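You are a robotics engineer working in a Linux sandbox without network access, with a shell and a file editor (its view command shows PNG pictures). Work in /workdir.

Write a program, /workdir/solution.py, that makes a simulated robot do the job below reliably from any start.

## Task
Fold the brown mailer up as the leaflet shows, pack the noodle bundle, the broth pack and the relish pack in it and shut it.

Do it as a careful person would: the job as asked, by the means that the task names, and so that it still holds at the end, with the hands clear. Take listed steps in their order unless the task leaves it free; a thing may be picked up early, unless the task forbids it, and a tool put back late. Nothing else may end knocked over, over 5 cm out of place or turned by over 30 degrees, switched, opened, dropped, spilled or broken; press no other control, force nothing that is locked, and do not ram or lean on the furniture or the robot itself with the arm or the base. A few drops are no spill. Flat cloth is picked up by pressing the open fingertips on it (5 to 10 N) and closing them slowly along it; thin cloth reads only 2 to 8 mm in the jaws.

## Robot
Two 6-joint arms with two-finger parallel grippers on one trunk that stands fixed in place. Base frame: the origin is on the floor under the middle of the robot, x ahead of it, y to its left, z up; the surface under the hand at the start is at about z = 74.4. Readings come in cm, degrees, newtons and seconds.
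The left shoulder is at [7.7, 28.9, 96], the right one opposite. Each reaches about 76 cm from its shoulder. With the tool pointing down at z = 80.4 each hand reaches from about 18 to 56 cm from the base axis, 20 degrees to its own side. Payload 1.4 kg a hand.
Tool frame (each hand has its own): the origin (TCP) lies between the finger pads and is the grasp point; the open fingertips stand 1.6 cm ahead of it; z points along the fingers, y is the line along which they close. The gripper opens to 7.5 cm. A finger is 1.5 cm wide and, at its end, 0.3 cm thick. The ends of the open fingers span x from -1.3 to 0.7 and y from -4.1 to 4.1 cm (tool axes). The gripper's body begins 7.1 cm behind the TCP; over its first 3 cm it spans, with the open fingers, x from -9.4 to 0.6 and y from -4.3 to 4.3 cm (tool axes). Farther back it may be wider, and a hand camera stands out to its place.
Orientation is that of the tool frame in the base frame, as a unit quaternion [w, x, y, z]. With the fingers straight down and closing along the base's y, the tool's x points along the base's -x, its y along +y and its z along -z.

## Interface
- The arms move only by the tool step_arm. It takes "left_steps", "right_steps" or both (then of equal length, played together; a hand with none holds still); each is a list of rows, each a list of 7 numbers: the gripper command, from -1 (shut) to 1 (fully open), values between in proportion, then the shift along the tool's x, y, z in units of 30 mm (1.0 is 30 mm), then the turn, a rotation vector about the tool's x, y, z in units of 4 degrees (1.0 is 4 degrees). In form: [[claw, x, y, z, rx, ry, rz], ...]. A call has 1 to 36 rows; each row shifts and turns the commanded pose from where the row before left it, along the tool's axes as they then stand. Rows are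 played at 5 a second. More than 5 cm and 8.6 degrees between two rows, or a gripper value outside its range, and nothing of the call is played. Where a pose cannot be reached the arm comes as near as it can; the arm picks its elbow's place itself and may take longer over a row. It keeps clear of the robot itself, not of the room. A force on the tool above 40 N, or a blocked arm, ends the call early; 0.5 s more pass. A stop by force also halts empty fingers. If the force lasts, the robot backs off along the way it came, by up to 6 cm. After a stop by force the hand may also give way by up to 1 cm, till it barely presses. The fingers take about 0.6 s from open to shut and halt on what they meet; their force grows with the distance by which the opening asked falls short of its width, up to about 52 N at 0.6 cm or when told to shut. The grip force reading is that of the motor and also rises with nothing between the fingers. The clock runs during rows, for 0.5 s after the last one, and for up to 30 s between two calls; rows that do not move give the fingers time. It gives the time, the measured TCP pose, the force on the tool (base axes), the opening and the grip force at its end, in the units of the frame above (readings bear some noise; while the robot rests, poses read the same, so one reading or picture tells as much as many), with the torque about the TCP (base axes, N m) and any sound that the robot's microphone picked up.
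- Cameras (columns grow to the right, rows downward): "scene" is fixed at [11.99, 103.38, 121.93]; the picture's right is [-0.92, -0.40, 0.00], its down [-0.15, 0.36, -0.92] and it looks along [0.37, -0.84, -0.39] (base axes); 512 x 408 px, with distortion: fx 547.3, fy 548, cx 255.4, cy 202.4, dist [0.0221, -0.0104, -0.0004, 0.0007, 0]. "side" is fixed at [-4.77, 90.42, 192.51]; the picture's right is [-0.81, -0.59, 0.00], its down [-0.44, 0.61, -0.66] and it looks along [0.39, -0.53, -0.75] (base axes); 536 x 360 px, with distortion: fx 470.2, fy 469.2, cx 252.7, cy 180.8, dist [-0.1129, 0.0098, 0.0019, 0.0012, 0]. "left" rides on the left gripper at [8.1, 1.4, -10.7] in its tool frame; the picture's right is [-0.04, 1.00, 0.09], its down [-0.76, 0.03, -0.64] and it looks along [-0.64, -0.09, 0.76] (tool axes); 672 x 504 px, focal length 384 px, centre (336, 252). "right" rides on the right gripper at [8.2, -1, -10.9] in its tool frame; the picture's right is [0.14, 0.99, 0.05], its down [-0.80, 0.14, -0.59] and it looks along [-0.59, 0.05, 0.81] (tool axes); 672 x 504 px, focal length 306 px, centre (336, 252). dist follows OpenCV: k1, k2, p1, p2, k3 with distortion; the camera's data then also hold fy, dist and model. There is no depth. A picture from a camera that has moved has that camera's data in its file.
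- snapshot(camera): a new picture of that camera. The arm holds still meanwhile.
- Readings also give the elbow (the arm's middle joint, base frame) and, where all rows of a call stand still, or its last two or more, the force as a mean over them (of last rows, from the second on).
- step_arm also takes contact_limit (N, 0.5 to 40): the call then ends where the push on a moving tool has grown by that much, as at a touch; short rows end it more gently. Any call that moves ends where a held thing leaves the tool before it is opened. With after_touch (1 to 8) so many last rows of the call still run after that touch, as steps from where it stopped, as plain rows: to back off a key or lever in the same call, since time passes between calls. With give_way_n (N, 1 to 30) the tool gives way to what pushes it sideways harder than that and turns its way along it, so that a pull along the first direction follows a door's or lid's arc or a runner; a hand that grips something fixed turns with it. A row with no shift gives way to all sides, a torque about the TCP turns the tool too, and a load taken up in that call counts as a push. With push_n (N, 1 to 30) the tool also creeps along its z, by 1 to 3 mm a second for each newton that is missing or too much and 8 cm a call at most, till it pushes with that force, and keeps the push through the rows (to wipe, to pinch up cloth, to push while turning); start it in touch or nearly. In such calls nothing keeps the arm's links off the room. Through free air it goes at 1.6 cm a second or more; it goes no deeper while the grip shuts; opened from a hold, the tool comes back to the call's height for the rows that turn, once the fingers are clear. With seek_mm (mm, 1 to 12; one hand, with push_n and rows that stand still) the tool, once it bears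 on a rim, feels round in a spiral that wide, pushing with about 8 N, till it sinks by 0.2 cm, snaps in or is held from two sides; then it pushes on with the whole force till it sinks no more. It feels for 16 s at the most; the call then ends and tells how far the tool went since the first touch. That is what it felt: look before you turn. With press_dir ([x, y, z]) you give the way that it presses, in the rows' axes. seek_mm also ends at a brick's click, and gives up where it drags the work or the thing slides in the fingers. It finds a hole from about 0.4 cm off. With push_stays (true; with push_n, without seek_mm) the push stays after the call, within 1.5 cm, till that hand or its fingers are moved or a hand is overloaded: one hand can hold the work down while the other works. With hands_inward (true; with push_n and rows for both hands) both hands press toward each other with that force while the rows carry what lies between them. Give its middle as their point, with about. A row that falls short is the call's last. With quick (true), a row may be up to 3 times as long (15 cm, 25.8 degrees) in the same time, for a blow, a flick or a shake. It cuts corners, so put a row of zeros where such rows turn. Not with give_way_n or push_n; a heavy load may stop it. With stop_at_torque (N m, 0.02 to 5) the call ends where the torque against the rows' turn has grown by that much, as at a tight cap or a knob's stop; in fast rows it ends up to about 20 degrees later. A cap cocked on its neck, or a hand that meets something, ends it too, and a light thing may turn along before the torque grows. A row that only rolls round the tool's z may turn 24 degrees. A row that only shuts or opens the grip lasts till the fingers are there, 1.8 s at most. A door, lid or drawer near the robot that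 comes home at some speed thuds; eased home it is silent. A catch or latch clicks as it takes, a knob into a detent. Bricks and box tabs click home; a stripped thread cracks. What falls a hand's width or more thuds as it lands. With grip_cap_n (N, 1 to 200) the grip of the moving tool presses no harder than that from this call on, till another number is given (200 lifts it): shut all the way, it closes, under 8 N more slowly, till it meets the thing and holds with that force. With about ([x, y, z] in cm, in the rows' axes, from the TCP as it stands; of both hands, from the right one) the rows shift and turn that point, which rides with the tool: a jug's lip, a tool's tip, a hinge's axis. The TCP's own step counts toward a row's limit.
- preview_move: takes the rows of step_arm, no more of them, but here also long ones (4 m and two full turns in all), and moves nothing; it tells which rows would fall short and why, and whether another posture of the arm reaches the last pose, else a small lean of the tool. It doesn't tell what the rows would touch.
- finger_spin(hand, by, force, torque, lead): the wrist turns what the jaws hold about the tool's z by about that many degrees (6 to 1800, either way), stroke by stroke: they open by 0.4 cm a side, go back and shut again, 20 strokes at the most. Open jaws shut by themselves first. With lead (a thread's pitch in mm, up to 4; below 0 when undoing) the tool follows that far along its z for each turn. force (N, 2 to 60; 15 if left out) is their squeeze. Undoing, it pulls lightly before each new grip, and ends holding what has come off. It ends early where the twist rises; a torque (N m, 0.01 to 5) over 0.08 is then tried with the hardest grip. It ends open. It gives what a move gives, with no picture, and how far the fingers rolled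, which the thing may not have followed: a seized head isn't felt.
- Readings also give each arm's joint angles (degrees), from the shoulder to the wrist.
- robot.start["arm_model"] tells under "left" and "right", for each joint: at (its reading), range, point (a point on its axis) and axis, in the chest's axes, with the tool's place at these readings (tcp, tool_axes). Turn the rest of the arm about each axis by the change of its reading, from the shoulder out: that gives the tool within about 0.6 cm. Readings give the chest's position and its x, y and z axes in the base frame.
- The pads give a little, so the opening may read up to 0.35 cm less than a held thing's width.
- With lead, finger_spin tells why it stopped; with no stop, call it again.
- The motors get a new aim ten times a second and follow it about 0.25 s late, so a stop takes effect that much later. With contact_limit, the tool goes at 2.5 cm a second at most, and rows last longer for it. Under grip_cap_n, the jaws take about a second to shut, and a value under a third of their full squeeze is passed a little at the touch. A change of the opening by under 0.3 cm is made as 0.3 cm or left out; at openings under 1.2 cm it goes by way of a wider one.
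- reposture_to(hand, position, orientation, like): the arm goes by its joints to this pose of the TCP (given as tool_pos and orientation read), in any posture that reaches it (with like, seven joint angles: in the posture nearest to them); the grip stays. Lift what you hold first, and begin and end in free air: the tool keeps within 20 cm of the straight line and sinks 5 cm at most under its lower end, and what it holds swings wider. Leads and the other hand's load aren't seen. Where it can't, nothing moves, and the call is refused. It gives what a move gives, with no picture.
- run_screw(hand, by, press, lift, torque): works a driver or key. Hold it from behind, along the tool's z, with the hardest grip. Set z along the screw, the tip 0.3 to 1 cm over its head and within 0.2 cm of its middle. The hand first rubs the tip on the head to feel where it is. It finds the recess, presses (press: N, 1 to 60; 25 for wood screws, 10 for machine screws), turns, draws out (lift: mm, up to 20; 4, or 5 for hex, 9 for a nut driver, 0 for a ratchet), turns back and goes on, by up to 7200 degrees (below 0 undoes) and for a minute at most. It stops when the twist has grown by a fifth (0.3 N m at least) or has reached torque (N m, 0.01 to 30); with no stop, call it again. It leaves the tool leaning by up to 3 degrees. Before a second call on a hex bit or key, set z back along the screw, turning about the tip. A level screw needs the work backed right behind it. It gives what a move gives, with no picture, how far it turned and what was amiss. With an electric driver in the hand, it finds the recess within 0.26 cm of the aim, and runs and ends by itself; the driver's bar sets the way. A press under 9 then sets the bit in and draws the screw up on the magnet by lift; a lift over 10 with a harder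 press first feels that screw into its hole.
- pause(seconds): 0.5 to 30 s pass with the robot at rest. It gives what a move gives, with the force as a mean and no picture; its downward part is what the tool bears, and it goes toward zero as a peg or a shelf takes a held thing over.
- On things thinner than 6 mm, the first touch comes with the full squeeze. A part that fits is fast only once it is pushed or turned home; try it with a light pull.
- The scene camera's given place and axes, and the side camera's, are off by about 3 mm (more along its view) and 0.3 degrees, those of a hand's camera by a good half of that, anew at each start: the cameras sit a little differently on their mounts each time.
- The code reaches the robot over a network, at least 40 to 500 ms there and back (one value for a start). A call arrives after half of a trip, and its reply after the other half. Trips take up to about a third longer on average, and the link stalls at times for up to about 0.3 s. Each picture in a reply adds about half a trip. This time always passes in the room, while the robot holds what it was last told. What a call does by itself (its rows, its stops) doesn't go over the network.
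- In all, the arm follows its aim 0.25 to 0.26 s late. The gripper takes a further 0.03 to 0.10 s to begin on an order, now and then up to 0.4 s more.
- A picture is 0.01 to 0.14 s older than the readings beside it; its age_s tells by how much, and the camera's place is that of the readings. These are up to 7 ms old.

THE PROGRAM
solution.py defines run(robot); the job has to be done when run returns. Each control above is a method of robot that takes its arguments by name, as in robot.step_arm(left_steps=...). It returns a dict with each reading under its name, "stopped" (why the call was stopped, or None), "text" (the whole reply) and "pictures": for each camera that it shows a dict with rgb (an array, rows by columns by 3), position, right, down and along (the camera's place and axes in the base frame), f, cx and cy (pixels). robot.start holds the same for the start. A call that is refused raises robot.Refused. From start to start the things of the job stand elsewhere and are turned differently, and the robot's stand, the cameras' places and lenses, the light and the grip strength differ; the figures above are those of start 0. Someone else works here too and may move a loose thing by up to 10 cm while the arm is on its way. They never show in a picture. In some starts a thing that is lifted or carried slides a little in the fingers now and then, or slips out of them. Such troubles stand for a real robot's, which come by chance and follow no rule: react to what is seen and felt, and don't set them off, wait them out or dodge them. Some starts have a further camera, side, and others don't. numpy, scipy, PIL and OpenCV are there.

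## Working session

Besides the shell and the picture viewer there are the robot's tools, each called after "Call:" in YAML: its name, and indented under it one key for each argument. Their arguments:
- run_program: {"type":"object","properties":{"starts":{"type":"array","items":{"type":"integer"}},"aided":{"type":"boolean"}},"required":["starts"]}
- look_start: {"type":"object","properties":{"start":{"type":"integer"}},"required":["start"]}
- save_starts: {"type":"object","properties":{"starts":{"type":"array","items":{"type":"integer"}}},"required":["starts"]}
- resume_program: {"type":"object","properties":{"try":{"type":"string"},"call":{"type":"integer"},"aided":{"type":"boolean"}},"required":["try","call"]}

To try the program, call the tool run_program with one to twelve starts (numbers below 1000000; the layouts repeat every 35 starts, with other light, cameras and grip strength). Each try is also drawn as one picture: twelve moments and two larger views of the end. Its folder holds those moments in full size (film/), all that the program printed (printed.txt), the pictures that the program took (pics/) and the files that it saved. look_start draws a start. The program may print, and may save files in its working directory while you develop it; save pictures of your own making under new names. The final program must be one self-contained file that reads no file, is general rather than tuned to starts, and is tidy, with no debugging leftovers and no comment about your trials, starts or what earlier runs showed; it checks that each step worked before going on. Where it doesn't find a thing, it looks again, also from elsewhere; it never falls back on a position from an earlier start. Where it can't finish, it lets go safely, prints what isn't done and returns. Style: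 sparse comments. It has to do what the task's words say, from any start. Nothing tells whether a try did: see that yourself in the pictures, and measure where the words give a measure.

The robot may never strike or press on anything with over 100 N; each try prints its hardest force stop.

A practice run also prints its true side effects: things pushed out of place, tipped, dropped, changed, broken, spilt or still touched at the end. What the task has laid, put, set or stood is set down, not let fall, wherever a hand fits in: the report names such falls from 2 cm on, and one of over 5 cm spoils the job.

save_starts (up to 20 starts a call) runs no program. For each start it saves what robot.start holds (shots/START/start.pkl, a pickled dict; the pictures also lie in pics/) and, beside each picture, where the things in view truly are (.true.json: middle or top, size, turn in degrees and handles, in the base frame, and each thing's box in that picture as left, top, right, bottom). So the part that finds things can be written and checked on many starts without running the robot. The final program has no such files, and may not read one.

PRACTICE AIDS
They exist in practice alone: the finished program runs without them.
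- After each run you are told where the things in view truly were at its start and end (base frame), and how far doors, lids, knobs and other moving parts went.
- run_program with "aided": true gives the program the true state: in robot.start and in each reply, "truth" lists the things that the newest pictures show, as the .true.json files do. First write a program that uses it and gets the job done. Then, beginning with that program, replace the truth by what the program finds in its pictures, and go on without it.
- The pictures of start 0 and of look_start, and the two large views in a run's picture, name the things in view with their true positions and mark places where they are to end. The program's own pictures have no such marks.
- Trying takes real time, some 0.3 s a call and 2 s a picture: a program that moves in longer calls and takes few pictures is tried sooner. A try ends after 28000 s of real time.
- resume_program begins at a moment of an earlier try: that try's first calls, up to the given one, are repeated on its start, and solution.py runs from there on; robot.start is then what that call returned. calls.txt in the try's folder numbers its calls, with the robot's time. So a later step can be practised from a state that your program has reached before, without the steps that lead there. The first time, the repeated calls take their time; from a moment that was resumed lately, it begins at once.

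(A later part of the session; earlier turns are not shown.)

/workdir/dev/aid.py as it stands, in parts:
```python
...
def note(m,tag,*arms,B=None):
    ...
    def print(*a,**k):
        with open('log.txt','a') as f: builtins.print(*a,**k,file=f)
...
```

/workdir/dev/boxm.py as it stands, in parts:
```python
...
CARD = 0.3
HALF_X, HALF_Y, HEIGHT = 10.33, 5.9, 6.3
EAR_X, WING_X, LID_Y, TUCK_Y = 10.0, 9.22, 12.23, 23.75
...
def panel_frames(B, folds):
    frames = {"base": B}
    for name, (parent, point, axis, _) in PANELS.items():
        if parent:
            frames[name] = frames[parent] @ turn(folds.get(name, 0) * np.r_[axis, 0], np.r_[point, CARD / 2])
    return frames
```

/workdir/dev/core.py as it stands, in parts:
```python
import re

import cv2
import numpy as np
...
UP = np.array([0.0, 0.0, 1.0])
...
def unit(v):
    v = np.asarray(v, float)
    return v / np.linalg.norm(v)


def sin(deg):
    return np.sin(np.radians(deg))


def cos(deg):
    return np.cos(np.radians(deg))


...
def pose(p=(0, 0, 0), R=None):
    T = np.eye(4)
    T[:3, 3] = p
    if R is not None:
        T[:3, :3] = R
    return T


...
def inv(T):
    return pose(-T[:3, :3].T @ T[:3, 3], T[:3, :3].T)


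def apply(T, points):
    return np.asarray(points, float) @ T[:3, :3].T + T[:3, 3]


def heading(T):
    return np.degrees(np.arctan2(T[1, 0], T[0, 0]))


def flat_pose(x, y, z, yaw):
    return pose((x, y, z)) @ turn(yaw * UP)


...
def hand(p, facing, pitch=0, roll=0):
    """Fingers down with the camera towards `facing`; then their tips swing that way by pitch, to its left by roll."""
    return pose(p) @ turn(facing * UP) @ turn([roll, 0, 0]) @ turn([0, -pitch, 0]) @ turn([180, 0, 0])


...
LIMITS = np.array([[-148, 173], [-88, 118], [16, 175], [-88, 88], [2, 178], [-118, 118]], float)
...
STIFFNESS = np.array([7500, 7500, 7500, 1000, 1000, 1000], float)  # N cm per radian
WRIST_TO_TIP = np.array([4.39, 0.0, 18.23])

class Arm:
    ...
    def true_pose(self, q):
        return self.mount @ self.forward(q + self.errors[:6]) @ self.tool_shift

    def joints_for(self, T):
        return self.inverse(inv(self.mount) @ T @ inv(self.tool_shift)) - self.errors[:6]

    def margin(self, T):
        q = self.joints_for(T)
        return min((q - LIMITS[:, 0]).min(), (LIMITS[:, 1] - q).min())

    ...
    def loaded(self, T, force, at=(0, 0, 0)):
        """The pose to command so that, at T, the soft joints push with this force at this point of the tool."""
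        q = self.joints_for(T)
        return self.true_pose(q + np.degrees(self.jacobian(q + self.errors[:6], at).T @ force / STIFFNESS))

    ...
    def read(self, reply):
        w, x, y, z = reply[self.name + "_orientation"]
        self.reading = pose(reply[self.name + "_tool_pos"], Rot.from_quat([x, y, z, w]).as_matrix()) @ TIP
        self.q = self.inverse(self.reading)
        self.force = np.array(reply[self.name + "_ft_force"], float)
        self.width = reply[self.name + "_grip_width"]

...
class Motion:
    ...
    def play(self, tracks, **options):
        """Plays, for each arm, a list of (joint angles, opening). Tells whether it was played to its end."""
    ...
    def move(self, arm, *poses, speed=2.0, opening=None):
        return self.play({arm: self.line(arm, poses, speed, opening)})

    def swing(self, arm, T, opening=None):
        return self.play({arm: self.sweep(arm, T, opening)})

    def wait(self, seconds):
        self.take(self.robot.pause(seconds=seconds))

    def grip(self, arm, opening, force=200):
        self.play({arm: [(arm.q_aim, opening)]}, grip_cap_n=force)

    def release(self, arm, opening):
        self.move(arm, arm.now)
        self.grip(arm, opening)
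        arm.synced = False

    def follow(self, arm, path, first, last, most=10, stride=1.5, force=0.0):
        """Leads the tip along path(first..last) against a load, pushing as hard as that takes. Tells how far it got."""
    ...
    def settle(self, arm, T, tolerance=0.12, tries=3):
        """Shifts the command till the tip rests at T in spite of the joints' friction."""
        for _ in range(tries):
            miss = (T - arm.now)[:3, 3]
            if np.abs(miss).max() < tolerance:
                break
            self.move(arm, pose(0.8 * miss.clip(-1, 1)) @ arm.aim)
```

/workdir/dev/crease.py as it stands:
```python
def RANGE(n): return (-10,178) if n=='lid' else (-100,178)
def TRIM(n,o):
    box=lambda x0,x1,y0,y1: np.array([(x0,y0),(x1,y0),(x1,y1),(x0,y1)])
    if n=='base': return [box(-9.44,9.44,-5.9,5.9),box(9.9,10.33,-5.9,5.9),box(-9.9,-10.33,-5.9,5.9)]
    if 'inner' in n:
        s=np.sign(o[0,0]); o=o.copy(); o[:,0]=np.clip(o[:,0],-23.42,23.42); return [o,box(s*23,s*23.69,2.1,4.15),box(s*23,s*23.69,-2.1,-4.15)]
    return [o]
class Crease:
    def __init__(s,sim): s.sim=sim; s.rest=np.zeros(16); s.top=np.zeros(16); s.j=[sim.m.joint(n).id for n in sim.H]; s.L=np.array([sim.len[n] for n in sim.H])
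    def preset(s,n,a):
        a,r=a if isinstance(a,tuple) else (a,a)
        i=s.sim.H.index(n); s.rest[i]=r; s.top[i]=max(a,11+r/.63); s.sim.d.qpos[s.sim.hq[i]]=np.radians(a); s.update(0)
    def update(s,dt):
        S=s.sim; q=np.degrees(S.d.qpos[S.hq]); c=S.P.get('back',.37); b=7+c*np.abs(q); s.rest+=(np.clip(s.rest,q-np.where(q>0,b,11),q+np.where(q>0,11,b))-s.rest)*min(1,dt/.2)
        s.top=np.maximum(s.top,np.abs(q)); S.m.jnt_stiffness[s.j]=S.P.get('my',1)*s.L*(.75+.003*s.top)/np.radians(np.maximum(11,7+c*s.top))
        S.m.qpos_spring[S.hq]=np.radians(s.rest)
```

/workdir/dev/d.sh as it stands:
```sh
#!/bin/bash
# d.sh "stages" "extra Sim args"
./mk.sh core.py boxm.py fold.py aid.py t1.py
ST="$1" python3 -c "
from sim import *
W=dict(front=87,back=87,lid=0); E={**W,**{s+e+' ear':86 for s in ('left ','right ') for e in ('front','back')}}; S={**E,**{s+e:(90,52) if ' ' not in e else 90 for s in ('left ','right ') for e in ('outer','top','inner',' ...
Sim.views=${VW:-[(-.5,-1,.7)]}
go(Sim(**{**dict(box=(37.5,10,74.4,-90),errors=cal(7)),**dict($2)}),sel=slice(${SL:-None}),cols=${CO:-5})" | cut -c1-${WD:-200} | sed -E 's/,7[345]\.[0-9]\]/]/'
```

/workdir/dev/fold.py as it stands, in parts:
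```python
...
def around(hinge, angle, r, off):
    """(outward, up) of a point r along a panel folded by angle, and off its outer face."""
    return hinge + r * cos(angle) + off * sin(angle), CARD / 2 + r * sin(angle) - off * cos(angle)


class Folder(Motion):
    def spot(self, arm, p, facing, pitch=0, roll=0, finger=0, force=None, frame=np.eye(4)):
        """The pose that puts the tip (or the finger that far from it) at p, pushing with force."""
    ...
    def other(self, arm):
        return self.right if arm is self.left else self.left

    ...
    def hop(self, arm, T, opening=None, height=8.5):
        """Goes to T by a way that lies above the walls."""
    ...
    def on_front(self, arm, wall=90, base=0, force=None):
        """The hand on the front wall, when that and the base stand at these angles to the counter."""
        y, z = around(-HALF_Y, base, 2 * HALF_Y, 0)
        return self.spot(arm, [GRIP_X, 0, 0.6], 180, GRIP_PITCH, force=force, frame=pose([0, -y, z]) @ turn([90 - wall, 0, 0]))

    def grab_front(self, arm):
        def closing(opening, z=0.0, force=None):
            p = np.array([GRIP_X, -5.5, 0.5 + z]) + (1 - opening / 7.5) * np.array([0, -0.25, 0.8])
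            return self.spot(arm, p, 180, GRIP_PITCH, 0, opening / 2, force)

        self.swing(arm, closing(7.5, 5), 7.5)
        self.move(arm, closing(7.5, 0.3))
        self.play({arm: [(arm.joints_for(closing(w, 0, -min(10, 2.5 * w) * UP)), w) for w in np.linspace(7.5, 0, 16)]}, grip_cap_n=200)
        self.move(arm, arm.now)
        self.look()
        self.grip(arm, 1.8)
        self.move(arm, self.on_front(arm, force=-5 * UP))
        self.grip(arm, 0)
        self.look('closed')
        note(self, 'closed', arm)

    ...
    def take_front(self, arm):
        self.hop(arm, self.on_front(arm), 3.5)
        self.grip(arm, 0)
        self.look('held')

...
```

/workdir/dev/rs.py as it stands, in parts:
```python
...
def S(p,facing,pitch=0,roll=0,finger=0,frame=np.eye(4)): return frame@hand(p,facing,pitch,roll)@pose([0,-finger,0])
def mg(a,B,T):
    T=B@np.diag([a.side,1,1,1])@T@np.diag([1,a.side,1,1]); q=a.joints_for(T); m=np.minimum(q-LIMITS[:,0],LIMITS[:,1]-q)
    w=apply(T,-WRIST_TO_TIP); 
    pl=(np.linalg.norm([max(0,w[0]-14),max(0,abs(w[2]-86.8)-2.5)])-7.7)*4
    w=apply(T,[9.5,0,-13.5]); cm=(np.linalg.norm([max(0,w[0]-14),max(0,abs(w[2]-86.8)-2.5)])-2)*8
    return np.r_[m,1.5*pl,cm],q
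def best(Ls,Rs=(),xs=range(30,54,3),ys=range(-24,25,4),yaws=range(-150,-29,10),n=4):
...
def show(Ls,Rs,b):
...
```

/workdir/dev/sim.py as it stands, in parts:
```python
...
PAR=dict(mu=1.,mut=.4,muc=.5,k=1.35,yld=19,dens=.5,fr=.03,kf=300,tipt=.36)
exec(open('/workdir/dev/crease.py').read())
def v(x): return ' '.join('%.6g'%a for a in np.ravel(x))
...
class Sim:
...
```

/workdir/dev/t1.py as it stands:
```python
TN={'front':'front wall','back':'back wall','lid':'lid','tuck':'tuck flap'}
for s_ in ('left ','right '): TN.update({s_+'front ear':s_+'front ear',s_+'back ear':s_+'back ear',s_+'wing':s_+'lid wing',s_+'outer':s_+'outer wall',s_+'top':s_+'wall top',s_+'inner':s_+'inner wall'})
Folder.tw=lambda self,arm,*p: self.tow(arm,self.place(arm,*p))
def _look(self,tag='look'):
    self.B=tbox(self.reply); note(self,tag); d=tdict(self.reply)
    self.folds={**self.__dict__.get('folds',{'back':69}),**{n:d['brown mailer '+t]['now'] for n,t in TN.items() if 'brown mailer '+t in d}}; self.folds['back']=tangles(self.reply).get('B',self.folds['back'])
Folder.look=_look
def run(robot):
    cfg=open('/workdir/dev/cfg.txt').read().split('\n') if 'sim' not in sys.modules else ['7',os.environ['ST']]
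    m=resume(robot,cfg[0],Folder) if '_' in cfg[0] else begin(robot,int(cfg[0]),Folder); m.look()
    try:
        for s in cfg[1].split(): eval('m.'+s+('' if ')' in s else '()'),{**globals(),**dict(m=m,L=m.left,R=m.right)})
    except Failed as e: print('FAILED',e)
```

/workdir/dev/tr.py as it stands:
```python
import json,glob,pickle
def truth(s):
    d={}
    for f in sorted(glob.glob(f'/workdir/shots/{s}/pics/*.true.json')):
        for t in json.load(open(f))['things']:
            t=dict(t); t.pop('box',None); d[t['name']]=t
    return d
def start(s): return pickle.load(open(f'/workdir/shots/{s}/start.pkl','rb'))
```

```bash
cd /workdir && ls runs/040_start7/film | tail -4; tail -2 runs/040_start7/calls.txt; python3 -c "
import cv2
a=cv2.imread('runs/040_start7/film.png'); print(a.shape); h=a.shape[0]; cv2.imwrite('/tmp/a.png',cv2.resize(a[int(h*.6):],None,fx=.8,fy=.8,interpolation=cv2.INTER_AREA))"
```

```text
08_421s.png
09_421s.png
10_421s.png
11_421s.png
217 419.0 s step_arm
218 420.8 s step_arm
(1000, 1280, 3)
```

View /tmp/a.png

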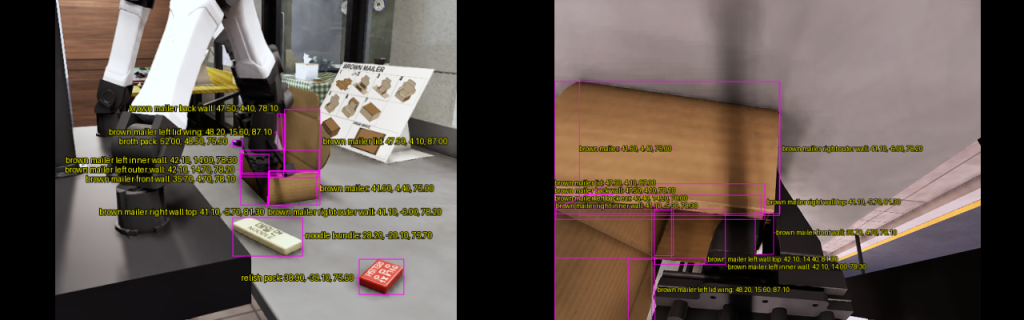

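```bash
cd /workdir/dev
cat > /tmp/p.py <<'E'
from rs import *
from tr import *
out=[]
for s in range(35):
    d=truth(s)
    for n in ('noodle bundle','broth pack','relish pack'):
        if n not in d: print(s,n,'missing'); continue
        t=d[n]; p=np.array(t['centre'])-[0,0,.4]
        r=min(np.hypot(*(p-a.root)[:2]) for a in (L,R))
        m={pi:max(mg(a,np.eye(4),np.diag([a.side,1,1,1])@hand(p,t['yaw']+k,pi)@np.diag([1,a.side,1,1]))[0].min() for a in (L,R) for k in (0,180)) for pi in (-10,-20,-35)}
        out.append(r)
        if m[-20]<6: print(s,n[:5],p[:2],t['yaw'],round(r),{k:round(v) for k,v in m.items()})
print(np.percentile(out,[0,10,50,90,95,100]))
print(truth(7)['noodle bundle'],truth(7)['brown mailer inside'])
E
./py /tmp/p.py
```

```text
0 relis [ 65. -17.] 162.0 60 {-10: -33, -20: -14, -35: 37}
1 broth [ 22. -33.] -116.0 16 {-10: 7, -20: 3, -35: -13}
2 broth [ 20. -38.] 104.0 17 {-10: -2, -20: -7, -35: -16}
9 noodl [27. 40.] -37.0 23 {-10: 13, -20: 2, -35: 1}
9 relis [ 60. -14.] 70.0 56 {-10: -14, -20: -2, -35: 41}
10 broth [ 63. -39.] -161.0 58 {-10: -21, -20: -3, -35: 52}
11 relis [ 28. -34.] 33.0 22 {-10: 18, -20: 5, -35: 7}
17 relis [ 66. -15.] 32.0 62 {-10: -43, -20: -22, -35: 30}
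26 broth [ 66. -18.] 53.0 61 {-10: -37, -20: -20, -35: 20}
28 relis [ 23. -23.] 170.0 18 {-10: -12, -20: -16, -35: -23}
30 relis [58. -0.] -64.0 60 {-10: -35, -20: -17, -35: 31}
32 broth [ 19. -43.] -96.0 18 {-10: -11, -20: -11, -35: -12}
33 broth [ 62. -47.] -9.0 58 {-10: -24, -20: -3, -35: 55}
33 relis [ 72. -25.] -177.0 66 {-10: -65, -20: -41, -35: -9}
[16. 24. 36. 55. 58. 66.]
{'name': 'noodle bundle', 'centre': [30.3, -18.6, 75.7], 'size': [13.8, 4.5, 1.7], 'yaw': -50.0, 'tilt': 0, 'foot_top_z': [74.8, 76.5]} {'name': 'brown mailer inside', 'top': [38.5, 10.4, 75.1], 'size': [16.2, 9.1], 'yaw': -102.0}
```

```bash
cd /workdir/dev && cat > lid.py <<'E'


# ---------------------------------------------------------------- packing and shutting

PACKS = "noodle", "broth", "relish"
PACK_HEIGHT, GRIP_HEIGHT = 1.6, 0.45


class Packer(Folder):
    def grasps(self, P):
        """(ease, arm, pitch, pose) of the ways to take a pack, the best first."""
        found = []
        for arm, back, pitch, roll in product(self.arms, (0, 180), (-20, -10, -30, 0, -40, -48), (0, -9, 9)):
            T = hand(P[:3, 3] + (GRIP_HEIGHT + abs(roll) / 25) * UP, heading(P) + back, pitch, roll)
            margin = min(arm.margin(T), arm.margin(pose(9 * UP) @ T))
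            found.append((min(margin, 10 + margin / 10) - abs(roll) / 2 - abs(pitch + 20) / 8, arm, pitch, T))
        return sorted(found, key=lambda grasp: -grasp[0])

    def pick(self, name):
        _, arm, pitch, T = self.grasps(self.packs[name])[0]
        self.hop(arm, pose(2.2 * UP) @ T, 7.5)
        self.settle(arm, pose(2.2 * UP) @ T, 0.2, 2)
        self.move(arm, pose(-2.2 * UP) @ arm.aim, speed=1)
        self.settle(arm, T, 0.15, 2)
        self.grip(arm, 0, 6)
        note(self, 'picked', arm)
        self.move(arm, pose(9 * UP) @ T)
        return arm, pitch

    def pack(self, name):
        arm, pitch = self.pick(name)
        z = CARD + PACKS.index(name) * PACK_HEIGHT + GRIP_HEIGHT

        def over(z, x=-0.5, y=0.2):
            return self.spot(arm, [x, y, z], 180, pitch)

        self.swing(arm, over(10, -20, -1.5))
        self.move(arm, over(10, y=-1), over(8), over(z + 1))
        self.settle(arm, over(z + 1), 0.25, 1)
        self.move(arm, pose(-1.4 * UP) @ arm.aim, speed=0.7)
        note(self, 'down', arm)
        self.release(arm, arm.width + 1)
        self.move(arm, over(z + 1), over(9, y=-0.5), over(10, -20, -2))
        self.look('packed')

    def crease_tuck(self, arm, over=174):
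        """The side of the fingers buckles the flap over by its edge; then their tips press it round."""
        lean, lap = 66, 1.3

        def arc(a, out=0.0):
            tilt = np.interp(a, [0, 40, 80, 120], [4, 4, 0, -10])
            frame = panel_frames(np.eye(4), {"back": 90, "lid": tilt, "tuck": a})["tuck"]
            T = hand(apply(frame, [-2, TUCK_Y + 5.65, CARD / 2]), 250, -np.interp(a, [80, 150], [lean, 45]))
            along = unit(np.array([0, sin(max(lean, a + tilt)), -cos(max(lean, a + tilt))]))
            p = T[:3, 3] + lap * along + (0.6 + out) * np.cross([1, 0, 0], along)
            return self.spot(arm, p, 250, -np.interp(a, [80, 150], [lean, 45]))

        self.swing(arm, self.spot(arm, [-12, -4, 26], 250, -lean), 0)
        self.move(arm, arc(0, 3))
        self.move(arm, arc(0), speed=1)
        note(self, 'on edge', arm)
        self.follow(arm, arc, 0, 70, most=10, force=3)
        note(self, 'half', arm)
        self.follow(arm, arc, 70, over, most=10, force=4)
        self.wait(6)
        note(self, 'over', arm, self.other(arm))
        self.move(arm, *map(arc, np.linspace(over, 90, 6)), arc(90, 3), self.spot(arm, [-19, -1, 20], 200, -55))
        self.look('tuck')

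    def wing(self, arm, over=163):
        def arc(a, out=0.0):
            frame = panel_frames(np.eye(4), {"back": 90, "lid": np.interp(a, [70, 130], [0, -10])})["lid"]
            x, z = around(WING_X, a, 3.5, 0.55)
            return self.spot(arm, apply(frame, [-x - out, LID_Y + 4.2, z]), 180, -60, np.interp(a, [20, 120], [0, -35]))

        self.swing(arm, arc(-25, 5), 0)
        self.move(arm, arc(-25))
        note(self, 'behind', arm)
        self.follow(arm, arc, -25, 80, most=6)
        note(self, 'half', arm)
        self.follow(arm, arc, 80, over, most=9, force=3)
        self.wait(4)
        note(self, 'over', arm, self.other(arm))
        self.move(arm, *map(arc, np.linspace(over, 70, 6)), arc(70, 6))
        self.look('wing')

    def pin_front(self, arm):
        self.take_front(arm)
        self.move(arm, self.on_front(arm, force=-14 * UP))

    def shut_lid(self, arm):
        def astride(tilt, s, opening, roll):
            frame = panel_frames(np.eye(4), {"back": 90, "lid": tilt})["lid"]
            T = self.spot(arm, apply(frame, [-1, LID_Y + s, 0]), 180, -20, roll, opening / 2)
            return arm.joints_for(T), opening

        def go(*stages):
            for part in zip(stages, stages[1:]):
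                self.play({arm: [astride(*p) for p in np.linspace(*part, 9)[1:]]}, grip_cap_n=8)
                note(self, 'lid', arm)

        start = -10, 10.3, 7.5, 0
        self.hop(arm, arm.true_pose(astride(*start)[0]), 7.5, 21)
        go(start, (10, 9.5, 7.5, 0), (35, 8.5, 7, -8), (55, 8.5, 3.2, -25), (72, 8.5, 3.2, -32), (80, 8.5, 6, -5), (92, 9, 6, 5))
E
python3 - <<'E'
s=open('core.py').read()
s=s.replace("import re\n","import re\nfrom itertools import product\n")
s=s.replace("""        return min((q - LIMITS[:, 0]).min(), (LIMITS[:, 1] - q).min())""","""        x, _, z = apply(T, [-WRIST_TO_TIP, CAMERA]).T
        clear = np.hypot(np.maximum(0, x - 14), np.maximum(0, abs(z - 86.8) - 2.5)) - [7.4, 2]
        return min((q - LIMITS[:, 0]).min(), (LIMITS[:, 1] - q).min(), 6 * clear.min())""")
s=s.replace("WRIST_TO_TIP = np.array([4.39, 0.0, 18.23])","WRIST_TO_TIP, CAMERA = np.array([4.39, 0.0, 18.23]), np.array([9.5, 0.0, -13.5])")
open('core.py','w').write(s)
s=open('crease.py').read()
s+="""        if S.P.get('lock'):
            for i,n in enumerate(S.H):
                a={'outer':89.6,'top':81,'inner':98,'front':89.3,'back':89.3}.get(n.split()[-1])
                if a: S.m.qpos_spring[S.hq[i]]=np.radians(a); S.m.jnt_stiffness[s.j[i]]=30; S.m.dof_damping[S.hd[i]]=1
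"""
open('crease.py','w').write(s)
s=open('t1.py').read()
s=s.replace("Folder) if","Packer) if").replace("int(cfg[0]),Folder","int(cfg[0]),Packer")
s=s.replace("Folder.look=_look","""    self.packs={**self.__dict__.get('packs',{'noodle':flat_pose(28.2,-20.1,74.85,-70),'broth':flat_pose(52,48.5,74.85,17),'relish':flat_pose(38.9,-39.1,74.85,-151)}),**{n.split()[0]:flat_pose(*t['centre'][:2],t['centre'][2]-t['size'][2]/2,t['yaw']) for n,t in d.items() if n.split()[0] in PACKS}}
    if tag=='packed': print('  ',*[f"{n} {(inv(self.B)@P)[:3,3].round(1)} {heading(inv(self.B)@P):.0f}" for n,P in self.packs.items()])
Folder.look=_look""")
open('t1.py','w').write(s)
s=open('d.sh').read().replace("fold.py aid","fold.py lid.py aid").replace("Sim.views=","""K={**{n:89.3 for n in E},'lid':0,**{s+e:a for s in ('left ','right ') for e,a in (('outer',89.6),('top',81),('inner',98))}}; IT={'noodle':((28.2,-20.1),(13.8,4.5,1.7),-70),'broth':((52,48.5),(11,4.8,1.6),17),'relish':((38.9,-39.1),(7,4.2,1.5),-151)}
Sim.views=""")
open('d.sh','w').write(s)
s=open('fold.py').read().replace("self.hop(arm, self.on_front(arm), 3.5)","self.hop(arm, self.on_front(arm), 3)")
open('fold.py','w').write(s)
E
./d.sh "pack('noodle') pack('broth') pack('relish') pin_front(R) crease_tuck(L) wing(L) leave_front(R) aside(R) aside(L) pin_front(L) wing(R) leave_front(L) aside(L) shut_lid(R)" "box=(41.6,4.4,74.4,-93),folds=K,items=IT,lock=1"
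```

```text
look t1 box[41.6,4.4]-93/0 F89 B89 LFe90 RFe90 LBe90 RBe90 Lo90 Lt81 Li98 Ro90 Rt81 Ri98
picked t10 box[42.2,-4.8]-117/0 |l [20. -5.3 0.5] F[0 0 1] w4.49/0 !rail_rail_-0.2 !rail_rail_-0.3 L:noodle L:tuck
down t21 box[43.0,-5.1]-117/0 |l [-7.4 -4.8 3.7] F[-1 -5 16] w4.52/0 !rail_rail_-0.9 !rail_rail_-1.1 L:front L:left inner L:noodle
packed t27 box[43.2,-4.2]-116/0 L:front L:left inner L:noodle
   noodle [-6.8 -5.4  6.6] 29 broth [-52.1 -15.3  -0. ] 127 relish [34.2 11.6 -0.1] -41
picked t36 box[43.3,-4.4]-116/0 |l [-52.3 -15.3 0.6] F[0 0 0] w4.80/0 L:broth
down t47 box[43.3,-4.3]-116/0 |l [-0. 1.2 3.3] F[0 1 4] w4.80/0 L:broth L:noodle
packed t52 box[43.3,-3.5]-118/0 L:broth L:lid L:noodle
   noodle [-6.9 -2.8  5.3] 23 broth [-0.3  2.7  0.3] -7 relish [35.2 13.9 -0. ] -43
picked t58 box[43.4,-3.6]-118/0 |r [35.1 13.7 0.5] F[1 0 1] w4.19/0 R:relish
down t66 box[43.4,-3.7]-118/0 |r [ 0.3 -0.2 4.3] F[0 0 0] w4.20/0 R:relish
packed t71 box[43.4,-3.7]-118/0 R:relish
   noodle [-7.  -2.8  5.2] 19 broth [-0.2  2.7  0.3] -7 relish [ 0.5 -0.4  3.1] 2
held t76 box[43.6,-3.8]-118/0 R:front
on edge t85 box[43.6,-3.9]-118/0 |l [-2.3 6.4 24.1] F[0 0 0] L:tuck R:front
half t88 box[43.6,-3.9]-118/0 |l [-2.4 0.5 18.3] F[0 0 0] L:tuck R:front
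over t95 box[43.6,-3.9]-118/0 lid-6 tuck-2 |l [-2.3 6.4 14.8] F[0 0 1] |r [ 6.8 -6.2 -0.2] F[-2 0 9] w0.27/0 L:tuck R:base R:front
tuck t99 box[43.6,-3.9]-118/0 lid-0 tuck-0 L:tuck R:base R:front
FAILED the left hand cannot reach [58.5  7.6 85.1] [   9.  103.  -29.  131.   33. -125.]
```

```bash
cd /workdir/dev && python3 - <<'E'
s=open('lid.py').read()
s=s.replace("- abs(pitch + 20) / 8, arm","- abs(pitch + 20) / 8 + arm.side * P[1, 3] / 3, arm")
s=s.replace("""        self.move(arm, arc(0), speed=1)
        note(self, 'on edge', arm)
        self.follow(arm, arc, 0, 70, most=10, force=3)
""","""        self.move(arm, arc(0), arm.loaded(arc(0), -3 * UP), speed=1)
        note(self, 'on edge', arm)
        for a in (10, 20, 30, 45):
            self.move(arm, arm.loaded(arc(a), -4 * UP), speed=1)
            note(self, 'on edge', arm)
        self.follow(arm, arc, 45, 70, most=10, force=3)
""")
open('lid.py','w').write(s)
E
cat > /tmp/p.py <<'E'
from rs import *
def wing(a,out,pitch,roll,f=180):
    frame = panel_frames(np.eye(4), {"back": 90, "lid": np.interp(a, [70, 130], [0, -10])})["lid"]
    x, z = around(WING_X, a, 3.5, 0.55)
    return S(apply(frame, [-x - out, LID_Y + 4.2, z]), f, pitch, roll)
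H=[S([-6.3,-5.9,.6],180,-22)]
for b in ((41.6,4.4,-93),(40,0,-90),(39,0,-75),(38,0,-90)):
  for pitch in (-60,-45,-30):
    print(b,pitch,show([wing(-25,3,pitch,0),wing(-25,0,pitch,0),wing(-25,0,pitch,0,190),wing(40,0,pitch,-10),wing(90,0,pitch,-25),wing(160,0,pitch,-35)],H,b))
E
./py /tmp/p.py; VW="[(-1,0,.05,0,0,14)]" ./d.sh "pin_front(R) crease_tuck(L)" "box=(41.6,4.4,74.4,-93),folds=K,lock=1"
```

```text
(41.6, 4.4, -93) -60  15/J6 23/J6 29/J5 22/J6 28/J5 32/J5 | 67/J3 | 16 14 14 12 9 7
(41.6, 4.4, -93) -45  25/J4 29/J4 44/J5 31/J6 37/J6 42/J6 | 67/J3 | 15 13 12 11 8 4
(41.6, 4.4, -93) -30  26/J4 28/J4 36/J4 38/J6 43/J6 46/J6 | 67/J3 | 13 10 10 8 5 2
(40, 0, -90) -60  28/J5 29/J5 32/J5 30/J5 35/J5 41/J5 | 57/J3 | 16 14 14 12 9 7
(40, 0, -90) -45  38/J6 43/J4 47/J5 45/J6 44/J3 43/J3 | 57/J3 | 15 13 12 11 8 5
(40, 0, -90) -30  35/J4 36/J4 44/J4 49/J6 49/J3 48/J3 | 57/J3 | 13 10 10 8 5 2
(39, 0, -75) -60  31/J5 34/J5 41/J5 34/J3 23/J3 26/J3 | 48/J6 | 16 14 14 12 9 7
(39, 0, -75) -45  47/J5 49/J5 54/J3 42/J3 30/J3 33/J3 | 48/J6 | 15 13 13 11 9 5
(39, 0, -75) -30  51/J4 52/J4 58/J4 52/J3 41/J3 43/J3 | 48/J6 | 13 10 10 9 6 2
(38, 0, -90) -60  28/J5 29/J5 32/J5 30/J5 35/J5 36/J3 | 52/J3 | 16 14 14 12 9 7
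(38, 0, -90) -45  38/J6 44/J6 47/J5 46/J6 39/J3 38/J3 | 52/J3 | 15 13 12 11 8 5
(38, 0, -90) -30  38/J4 39/J4 47/J4 50/J6 45/J3 44/J3 | 52/J3 | 13 10 10 8 5 2
look t1 box[41.6,4.4]-93/0 F89 B89 LFe90 RFe90 LBe90 RBe90 Lo90 Lt81 Li98 Ro90 Rt81 Ri98
held t7 box[42.0,4.4]-93/0 R:front
on edge t15 box[42.0,4.4]-93/0 |l [-2.2 6.3 23.6] F[0 0 3] L:tuck R:front
on edge t16 box[42.0,4.4]-93/0 lid2 |l [-2.3 5.4 23.5] F[0 0 4] L:tuck R:front
on edge t17 box[42.0,4.4]-93/0 lid4 tuck2 |l [-2.3 4.6 23.4] F[0 0 4] L:tuck R:front
on edge t17 box[42.0,4.4]-93/0 lid6 tuck3 |l [-2.2 3.9 23.3] F[0 0 5] L:tuck R:front
on edge t18 box[42.0,4.4]-93/0 lid8 tuck4 |l [-2.2 3.3 23.2] F[-1 0 6] L:tuck R:front
half t24 box[42.0,4.4]-93/0 lid-0 tuck0 |l [-5.1 -3.2 11.9] F[0 0 0] L:tuck R:base R:front
over t33 box[42.0,4.4]-93/0 lid-7 tuck-2 |l [-1.8 6.7 14.7] F[0 0 1] |r [ 6.9 -6.4 -0.3] F[ 0 0 12] w0.27/0 L:lid L:tuck R:base R:front
tuck t37 box[42.0,4.4]-93/0 lid0 tuck-0 L:lid L:tuck R:base R:front
```

View /tmp/a.png

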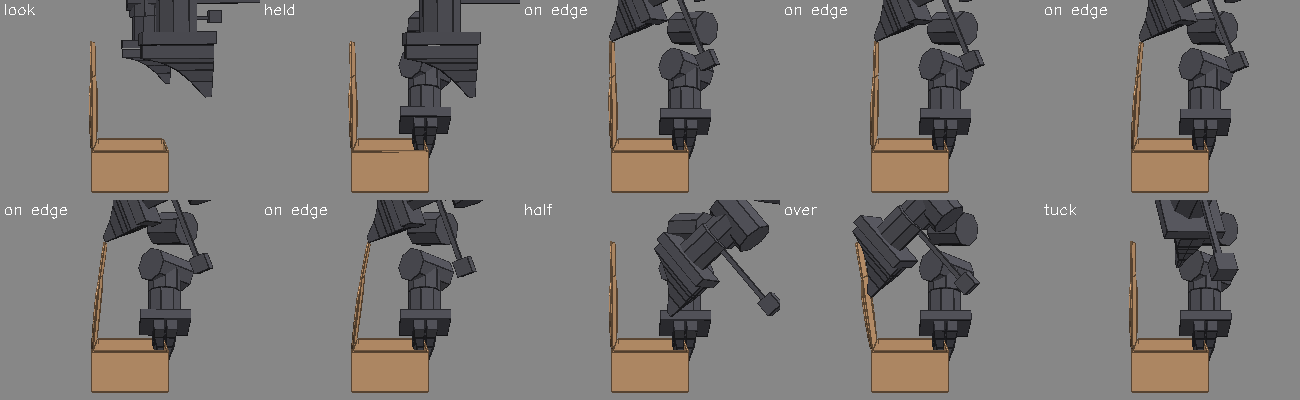

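```bash
cd /workdir/dev && python3 - <<'E'
s=open('lid.py').read()
a=s.index("    def crease_tuck("); b=s.index("    def wing(")
s=s[:a]+'''    def crease_tuck(self, arm, over=174):
        """The flap is bent over in the jaws; then the upper finger presses it on round."""
        def arc(a, r=4.4, opening=3.0, roll=None):
            frame = panel_frames(np.eye(4), {"back": 90, "lid": np.interp(a, [80, 130], [0, -10]), "tuck": a})["tuck"]
            roll = np.interp(a, [0, 75, 150], [0, -75, -50]) if roll is None else roll
            return self.spot(arm, apply(frame, [-4.5, TUCK_Y + r, 0]), 180, -40, roll, opening / 2)

        astride = self.spot(arm, [-4.5, HALF_Y, 21.6], 180, -40)
        self.swing(arm, self.spot(arm, [-12, -2, 26], 180, -40), 4)
        self.move(arm, pose(4 * UP) @ astride, astride)
        self.grip(arm, 0.6)
        self.move(arm, *[arc(a, 3.6, 0.6) for a in np.linspace(0, 75, 12)])
        note(self, 'bent', arm)
        self.play({arm: [(arm.joints_for(arc(80, r, w)), w) for r, w in np.linspace((3.6, 1), (4.4, 3), 4)]})
        note(self, 'open', arm)
        self.follow(arm, arc, 80, over, most=10, force=3)
        self.wait(6)
        note(self, 'over', arm, self.other(arm))
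        self.move(arm, *map(arc, np.linspace(over, 110, 5)), arc(100, 7), self.spot(arm, [-18, -2, 17], 180, -45, -25))
        self.look('tuck')

'''+s[b:]
s=s.replace("self.swing(arm, arc(-25, 5), 0)\n        self.move(arm, arc(-25))","self.swing(arm, arc(60, 8), 0)\n        self.move(arm, arc(-25, 4.5), arc(-25))")
open('lid.py','w').write(s)
E
VW="[(-1,-.3,.15,0,0,12)]" CO=6 ./d.sh "pin_front(R) crease_tuck(L) wing(L) leave_front(R) aside(R) aside(L) pin_front(L) wing(R) leave_front(L) aside(L) shut_lid(R)" "box=(41.6,4.4,74.4,-93),folds=K,lock=1"
```

```text
look t1 box[41.6,4.4]-93/0 F89 B89 LFe90 RFe90 LBe90 RBe90 Lo90 Lt81 Li98 Ro90 Rt81 Ri98
held t7 box[42.0,4.4]-93/0 R:front
bent t18 box[42.0,4.4]-93/0 lid2 tuck64 |l [-4.7 2.6 19.4] F[-1 -1 1] w0.74/0 L:tuck R:front
open t20 box[42.0,4.4]-93/0 lid6 tuck46 |l [-4.7 1.9 19.4] F[-1 0 2] L:tuck R:front
over t31 box[42.1,4.4]-93/0 lid-13 tuck74 |l [-5.3 8.4 16.1] F[ 1 -1 2] |r [ 7. -6.4 -0.3] F[-1 -1 12] w0.27/0 L:lid L:tuck R:base R:front
tuck t35 box[42.0,4.4]-93/0 lid0 tuck72 L:lid L:tuck R:base R:front
FAILED the left hand cannot reach [46.2 23.7 85.1] [ -13.   35.   99.   55.   29. -122.]
```

View /tmp/a.png

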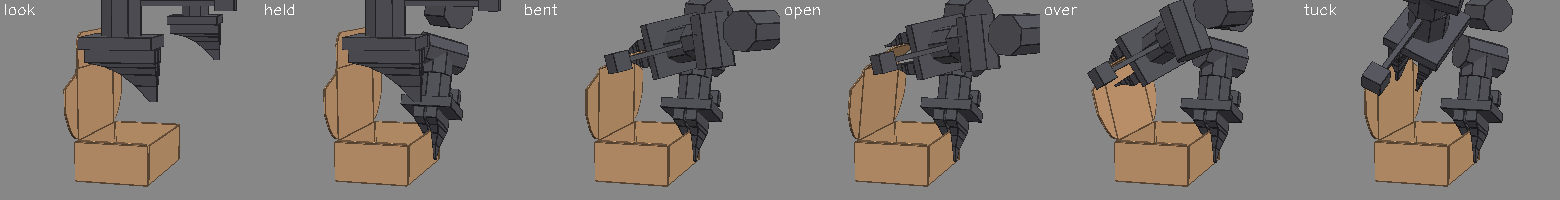

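```bash
cd /workdir/dev && python3 - <<'E'
s=open('lid.py').read()
s=s.replace("def arc(a, r=4.4, opening=3.0, roll=None):","def arc(a, r=3.5, opening=3.6):").replace("roll = np.interp(a, [0, 75, 150], [0, -75, -50]) if roll is None else roll","roll = np.interp(a, [0, 80, 150], [0, -80, -50])")
s=s.replace("""        self.grip(arm, 0.6)
        self.move(arm, *[arc(a, 3.6, 0.6) for a in np.linspace(0, 75, 12)])""","""        self.grip(arm, 0)
        self.move(arm, *[arc(a, opening=CARD) for a in np.linspace(0, 80, 13)])""")
s=s.replace("[(arm.joints_for(arc(80, r, w)), w) for r, w in np.linspace((3.6, 1), (4.4, 3), 4)]","[(arm.joints_for(arm.loaded(arc(a, opening=w), -3 * UP)), w) for a, w in np.linspace((82, 1), (95, 3.6), 5)]")
s=s.replace("self.follow(arm, arc, 80, over, most=10, force=3)","self.follow(arm, arc, 95, 130, most=10, force=3); note(self,'130',arm); self.follow(arm, arc, 130, over, most=12, force=5)")
s=s.replace("180, -60, np.interp(a, [20, 120], [0, -35]))","180, np.interp(a, [30, 90], [-42, -60]), np.interp(a, [20, 120], [0, -35]))")
open('lid.py','w').write(s)
E
VW="[(-1,-.3,.15,0,0,12)]" CO=6 SL=2,None ./d.sh "pin_front(R) crease_tuck(L) wing(L) leave_front(R) aside(R) aside(L) pin_front(L) wing(R) leave_front(L) aside(L) shut_lid(R)" "box=(41.6,4.4,74.4,-93),folds=K,lock=1"
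```

```text
look t1 box[41.6,4.4]-93/0 F89 B89 LFe90 RFe90 LBe90 RBe90 Lo90 Lt81 Li98 Ro90 Rt81 Ri98
held t7 box[42.0,4.4]-93/0 R:front
bent t18 box[42.0,4.4]-93/0 lid1 tuck80 |l [-4.6 2.5 18.6] F[ 0 -1 -2] w0.23/0 L:tuck R:front
open t20 box[42.1,4.4]-94/0 lid-1 tuck78 |l [-4.7 2.4 16.9] F[-1 -1 4] L:tuck R:front
130 t28 box[42.1,4.3]-94/0 lid-8 tuck75 |l [-5. 5. 16.3] F[ 1 -1 7] L:tuck R:base R:front
over t33 box[42.1,4.3]-93/0 lid2 tuck53 |l [-5.1 6.3 15.4] F[0 0 3] |r [ 6.9 -6.4 -0.3] F[-1 -1 11] w0.27/0 L:tuck R:base R:front
tuck t36 box[41.9,4.5]-92/0 tuck44 L(5):tuck L:tuck R:base R:front
behind t39 box[41.9,4.4]-93/0 |l [-12.3 7.9 10.6] F[0 0 0] R:base R:front
half t45 box[41.6,4.6]-91/1 lid17 tuck41 Lw43 |l [-10.2 4.2 11.1] F[-3 2 -1] L:left wing R(3):tuck R:base R:front
over t51 box[42.3,3.3]-95/0 lid12 tuck43 Lw76 |l [-9.1 5.7 12.2] F[-4 0 1] |r [ 7. -6.4 -0.3] F[ 0 -1 11] w0.26/0 L:left wing R(3):tuck R:base R:front
wing t53 box[42.0,3.5]-93/0 lid4 Lw43 L:left wing R(3):tuck R:base R:front
held t65 box[42.4,3.3]-93/0 Lw42 L:front R:base R:front
behind t69 box[42.2,3.3]-94/0 |r [12.2 7.9 10.8] F[0 0 0] L:front
half t75 box[42.1,3.4]-94/0 lid20 Lw38 Rw25 |r [10.2 4.2 11.8] F[5 2 0] L(3):tuck L:front R:right wing
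over t81 box[42.7,4.0]-92/0 lid12 Lw42 Rw13 |r [ 8.2 7.2 13.9] F[6 0 5] |l [-6.7 -6.5 -0.1] F[ 0 -2 14] w0.26/0 L(3):tuck L:base L:front R:lid R:right wing R:tuck
wing t84 box[42.4,3.8]-94/0 lid6 Rw10 L(3):tuck L:base L:front R:lid R:right wing R:tuck
FAILED the right hand cannot reach [46.   2.2 95.4] [ 36.  66.   5.  97.  74. -46.]
```

```bash
cd /workdir/dev && VW="[(-1,-.1,.05,0,2,16),(-.2,-1,-.3,0,2,16)]" CO=6 SL=2,None ./d.sh "pin_front(R) crease_tuck(L)" "box=(41.6,4.4,74.4,-93),folds=K,lock=1" >/dev/null
```

```text
(no output)
```

View /tmp/a.png

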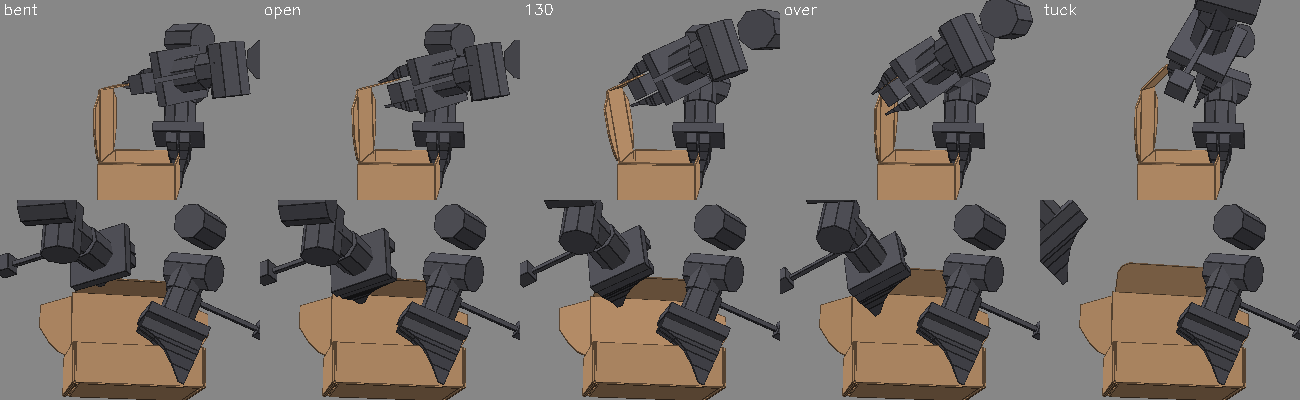

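```bash
cd /workdir/dev && python3 - <<'E'
s=open('lid.py').read()
a=s.index("    def crease_tuck(")
s=s[:a]+'''    def on_lid(self, arm, s, tilt=0, roll=None, opening=0.6, force=None):
        """The hand astride the lid's free end, its rear finger on the lid at s from the hinge."""
        lid = panel_frames(np.eye(4), {"back": 90, "lid": tilt})["lid"]
        return self.spot(arm, apply(lid, [-5.7, LID_Y + s, 0]), 180, -42, -tilt if roll is None else roll, opening / 2, force)

    def fold_tuck(self, arm):
        """Bends the flap over in the jaws, then presses it down and clamps it flat against the lid."""
        def on_tuck(a, r, roll, finger, tilt, force=None):
            tuck = panel_frames(np.eye(4), {"back": 90, "lid": tilt, "tuck": a - tilt})["tuck"]
            return self.spot(arm, apply(tuck, [-5.7, TUCK_Y + r, 0]), 180, -42, roll, finger, force)

        def pressing(a, down=0.0):
            opening = 3.9 * sin(max(a, 90)) + np.interp(a, [100, 140], [1.6, 0.6])
            return arm.joints_for(pose(0.3 * UP) @ on_tuck(a, 3.7, 0, -opening / 2, 0, -down * UP)), opening

        astride = on_tuck(0, 3.3, 0, CARD / 2, 0)
        self.swing(arm, self.spot(arm, [-14, -2, 26], 180, -42), 4)
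        self.move(arm, pose(4 * UP) @ astride, astride)
        self.grip(arm, 0)
        self.move(arm, *[on_tuck(a, 3.3, -a, CARD / 2, -a / 14, -3 * UP) for a in np.linspace(0, 92, 15)])
        self.wait(1)
        note(self, 'bent', arm)
        self.move(arm, *[on_tuck(a, 3.3, -a, CARD / 2, 0) for a in np.linspace(85, 60, 5)])
        self.release(arm, 2.5)
        self.move(arm, on_tuck(58, 7.5, -55, 0, 0))
        self.move(arm, pose(4 * UP) @ arm.true_pose(pressing(55)[0]), opening=5.5)
        self.look('above')
        for part in (55, 90), (90, 130), (130, 175):
            self.play({arm: [pressing(a, np.interp(a, [55, 90, 130, 160], [2, 6, 5, 1])) for a in np.linspace(*part, 8)]}, grip_cap_n=200)
            note(self, 'pressing', arm)
        self.grip(arm, 0)
        self.move(arm, self.on_lid(arm, 8, force=-4 * UP))
        self.look('clamped')

    def fold_wing(self, arm, over=175):
        def arc(a, out=0.0):
            x, y = around(WING_X, a, 4.2, 0.55)
            return self.spot(arm, [-x - out, HALF_Y + CARD / 2 - y, 13], 180, np.interp(a, [30, 90], [-40, -55]), np.interp(a, [20, 120], [0, -35]))

        self.swing(arm, arc(60, 8), 0)
        self.move(arm, arc(-20, 3.5), arc(-20))
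        note(self, 'behind', arm)
        self.follow(arm, arc, -20, 80, most=5)
        note(self, 'half', arm)
        self.follow(arm, arc, 80, over, most=7, force=2.5)
        self.wait(3)
        note(self, 'over', arm, self.other(arm))
        self.move(arm, *map(arc, np.linspace(over, 70, 6)), arc(70, 5))
        self.look('wing')

    def take_lid(self, arm):
        other = self.other(arm)
        self.move(arm, self.spot(arm, [-14, 3, 21], 180, -42), self.on_lid(arm, 14), self.on_lid(arm, 8.5), opening=3)
        self.grip(arm, 0)
        note(self, 'both', arm, other)
        self.release(other, 3)
        self.move(other, self.on_lid(other, 14), self.spot(other, [-18, 2, 20], 180, -42))
        self.move(arm, self.on_lid(arm, 8.5, force=-4 * UP))
        self.look('handed')

    def lower_lid(self, arm):
        def go(*stages):
            for part in zip(stages, stages[1:]):
                self.play({arm: [(arm.joints_for(self.on_lid(arm, 8.5, tilt, roll, opening, -down * UP)), opening)
                                 for tilt, roll, opening, down in np.linspace(*part, 9)[1:]]})
                note(self, 'lid', arm)

        self.move(arm, *[self.on_lid(arm, 8.5, tilt, force=-3 * UP) for tilt in np.linspace(0, 45, 10)])
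        note(self, 'lowered', arm)
        go((45, -45, 0.7, 3), (52, -22, 3.4, 2), (72, -36, 3.4, 3), (80, -10, 5, 3), (92, 5, 5, 8))

    def shut(self, arm):
        other = self.other(arm)
        self.fold_tuck(arm)
        self.fold_wing(other)
        self.take_lid(other)
        self.fold_wing(arm)
        self.lower_lid(other)
'''
open('lid.py','w').write(s)
E
VW="[(-1,-.5,.15,0,0,12)]" CO=6 SL=1,None ./d.sh "shut(R)" "box=(40,3,74.4,-91),folds=K,lock=1"
```

```text
look t1 box[40.0,3.0]-91/0 F89 B89 LFe90 RFe90 LBe90 RBe90 Lo90 Lt81 Li98 Ro90 Rt81 Ri98
FAILED the right hand cannot reach [43.5 -3.1 89. ] [ 40.  41. 148. -92.  88. -89.]
```

```bash
cd /workdir/dev && cat > /tmp/p.py <<'E'
from rs import *
def wing(a,out,pitch,roll,f=180):
    x, y = around(WING_X, a, 4.2, 0.55)
    return S([-x - out, 6-y, 13], f, pitch, roll)
def lid(s,t=0,roll=None,w=.6):
    return S(apply(panel_frames(np.eye(4), {"back": 90, "lid": t})["lid"],[-5.7,LID_Y+s,0]),180,-42,-t if roll is None else roll,w/2)
def tk(a): return S(apply(panel_frames(np.eye(4), {"back": 90, "lid": -6,'tuck':a+6})["tuck"],[-5.7,TUCK_Y+3.3,0]),180,-42,-a)
W=[wing(-20,3.5,-40,0),wing(60,8,-47,-14),wing(90,0,-55,-25),wing(175,0,-55,-35),lid(14),lid(8)]
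Ls=W+[lid(8.5,45),lid(8.5,72,-36),lid(8.5,90,5)]
for a in (75,85):
    Rs=W+[lid(19),tk(a)]
    print(best(Ls,Rs,range(36,48,2),range(-8,9,4),range(-110,-69,10)))
    for b in (40,3,-91),(42,2,-92),(40,-3,-89): print(show(Ls,Rs,b).rsplit('|',1)[0])
E
./py /tmp/p.py
```

```text
[(19, 40, 0, -90, 'r6J4'), (18, 38, 0, -90, 'r7J3'), (17, 40, 4, -90, 'l1J6'), (17, 38, 4, -90, 'l1J6')]
 27/J4 19/J6 37/J5 42/J3 27/J4 40/J4 23/J3 23/J3 47/J5 | 37/J4 36/J6 41/J3 45/J3 34/J4 47/J4 22/J4 23/J4 
 23/J4 20/J6 37/J5 43/J5 23/J4 36/J4 29/J3 29/J3 47/J5 | 34/J4 35/J6 44/J3 48/J3 31/J4 44/J4 19/J4 24/J4 
 37/J4 36/J6 41/J3 45/J3 34/J4 47/J4 30/J3 30/J3 51/J5 | 27/J4 19/J6 37/J5 42/J3 27/J4 40/J4 15/J4 18/J3 
[(8, 42, 8, -90, 'l1J6'), (7, 44, 4, -90, 'r6J4'), (7, 40, 8, -90, 'l1J6'), (6, 38, 8, -80, 'r7J4')]
 27/J4 19/J6 37/J5 42/J3 27/J4 40/J4 23/J3 23/J3 47/J5 | 37/J4 36/J6 41/J3 45/J3 34/J4 47/J4 22/J4 2/J4 
 23/J4 20/J6 37/J5 43/J5 23/J4 36/J4 29/J3 29/J3 47/J5 | 34/J4 35/J6 44/J3 48/J3 31/J4 44/J4 19/J4 3/J4 
 37/J4 36/J6 41/J3 45/J3 34/J4 47/J4 30/J3 30/J3 51/J5 | 27/J4 19/J6 37/J5 42/J3 27/J4 40/J4 15/J4 -3/J4 
```

```bash
cd /workdir/dev && sed -i 's/-a \/ 14, -3 \* UP) for a in np.linspace(0, 92, 15)/-a \/ 10, -3 * UP) for a in np.linspace(0, 78, 13)/; s/np.linspace(85, 60, 5)/np.linspace(72, 52, 4)/; s/on_tuck(58, 7.5, -55, 0, 0)/on_tuck(50, 7.5, -50, 0, 0)/; s/pressing(55)/pressing(48)/; s/(55, 90), (90, 130)/(48, 90), (90, 130)/' lid.py; VW="[(-1,-.5,.15,0,0,12)]" CO=6 SL=1,None ./d.sh "shut(R)" "box=(40,3,74.4,-91),folds=K,lock=1"
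```

```text
look t1 box[40.0,3.0]-91/0 F89 B89 LFe90 RFe90 LBe90 RBe90 Lo90 Lt81 Li98 Ro90 Rt81 Ri98
bent t12 box[44.7,3.1]-91/0 lid17 tuck60 |r [ 6. -0.5 17.8] F[1 0 1] w0.24/0 R:tuck
above t19 box[42.5,3.1]-97/0 lid4 tuck34 R:tuck
    self.play({arm: [pressing(a, np.interp(a, [55, 90, 130, 160], [2, 6, 5, 1])) for a in np.linspace(*part, 8)]}, grip_cap_n=200)
    ~~~~~~~~~^^^^^^^^^^^^^^^^^^^^^^^^^^^^^^^^^^^^^^^^^^^^^^^^^^^^^^^^^^^^^^^^^^^^^^^^^^^^^^^^^^^^^^^^^^^^^^^^^^^^^^^^^^^^^^^^^^^^^
  File "/workdir/solution.py", line 207, in play
    self.take(self.robot.step_arm(**steps, **options))
              ~~~~~~~~~~~~~~~~~~~^^^^^^^^^^^^^^^^^^^^
  File "/workdir/dev/sim.py", line 117, in step_arm
    a=self.A[h]; r=np.array(s[i]); assert np.linalg.norm(r[1:4])*3<=5 and np.linalg.norm(r[4:])*4<=8.6 and abs(r[0])<=1,r
                                          ^^^^^^^^^^^^^^^^^^^^^^^^^^^^^^^^^^^^^^^^^^^^^^^^^^^^^^^^^^^^^^^^^^^^^^^^^^^^^
AssertionError: [ 0.47  1.29 -0.66  1.06  0.79  0.36  1.23]
```

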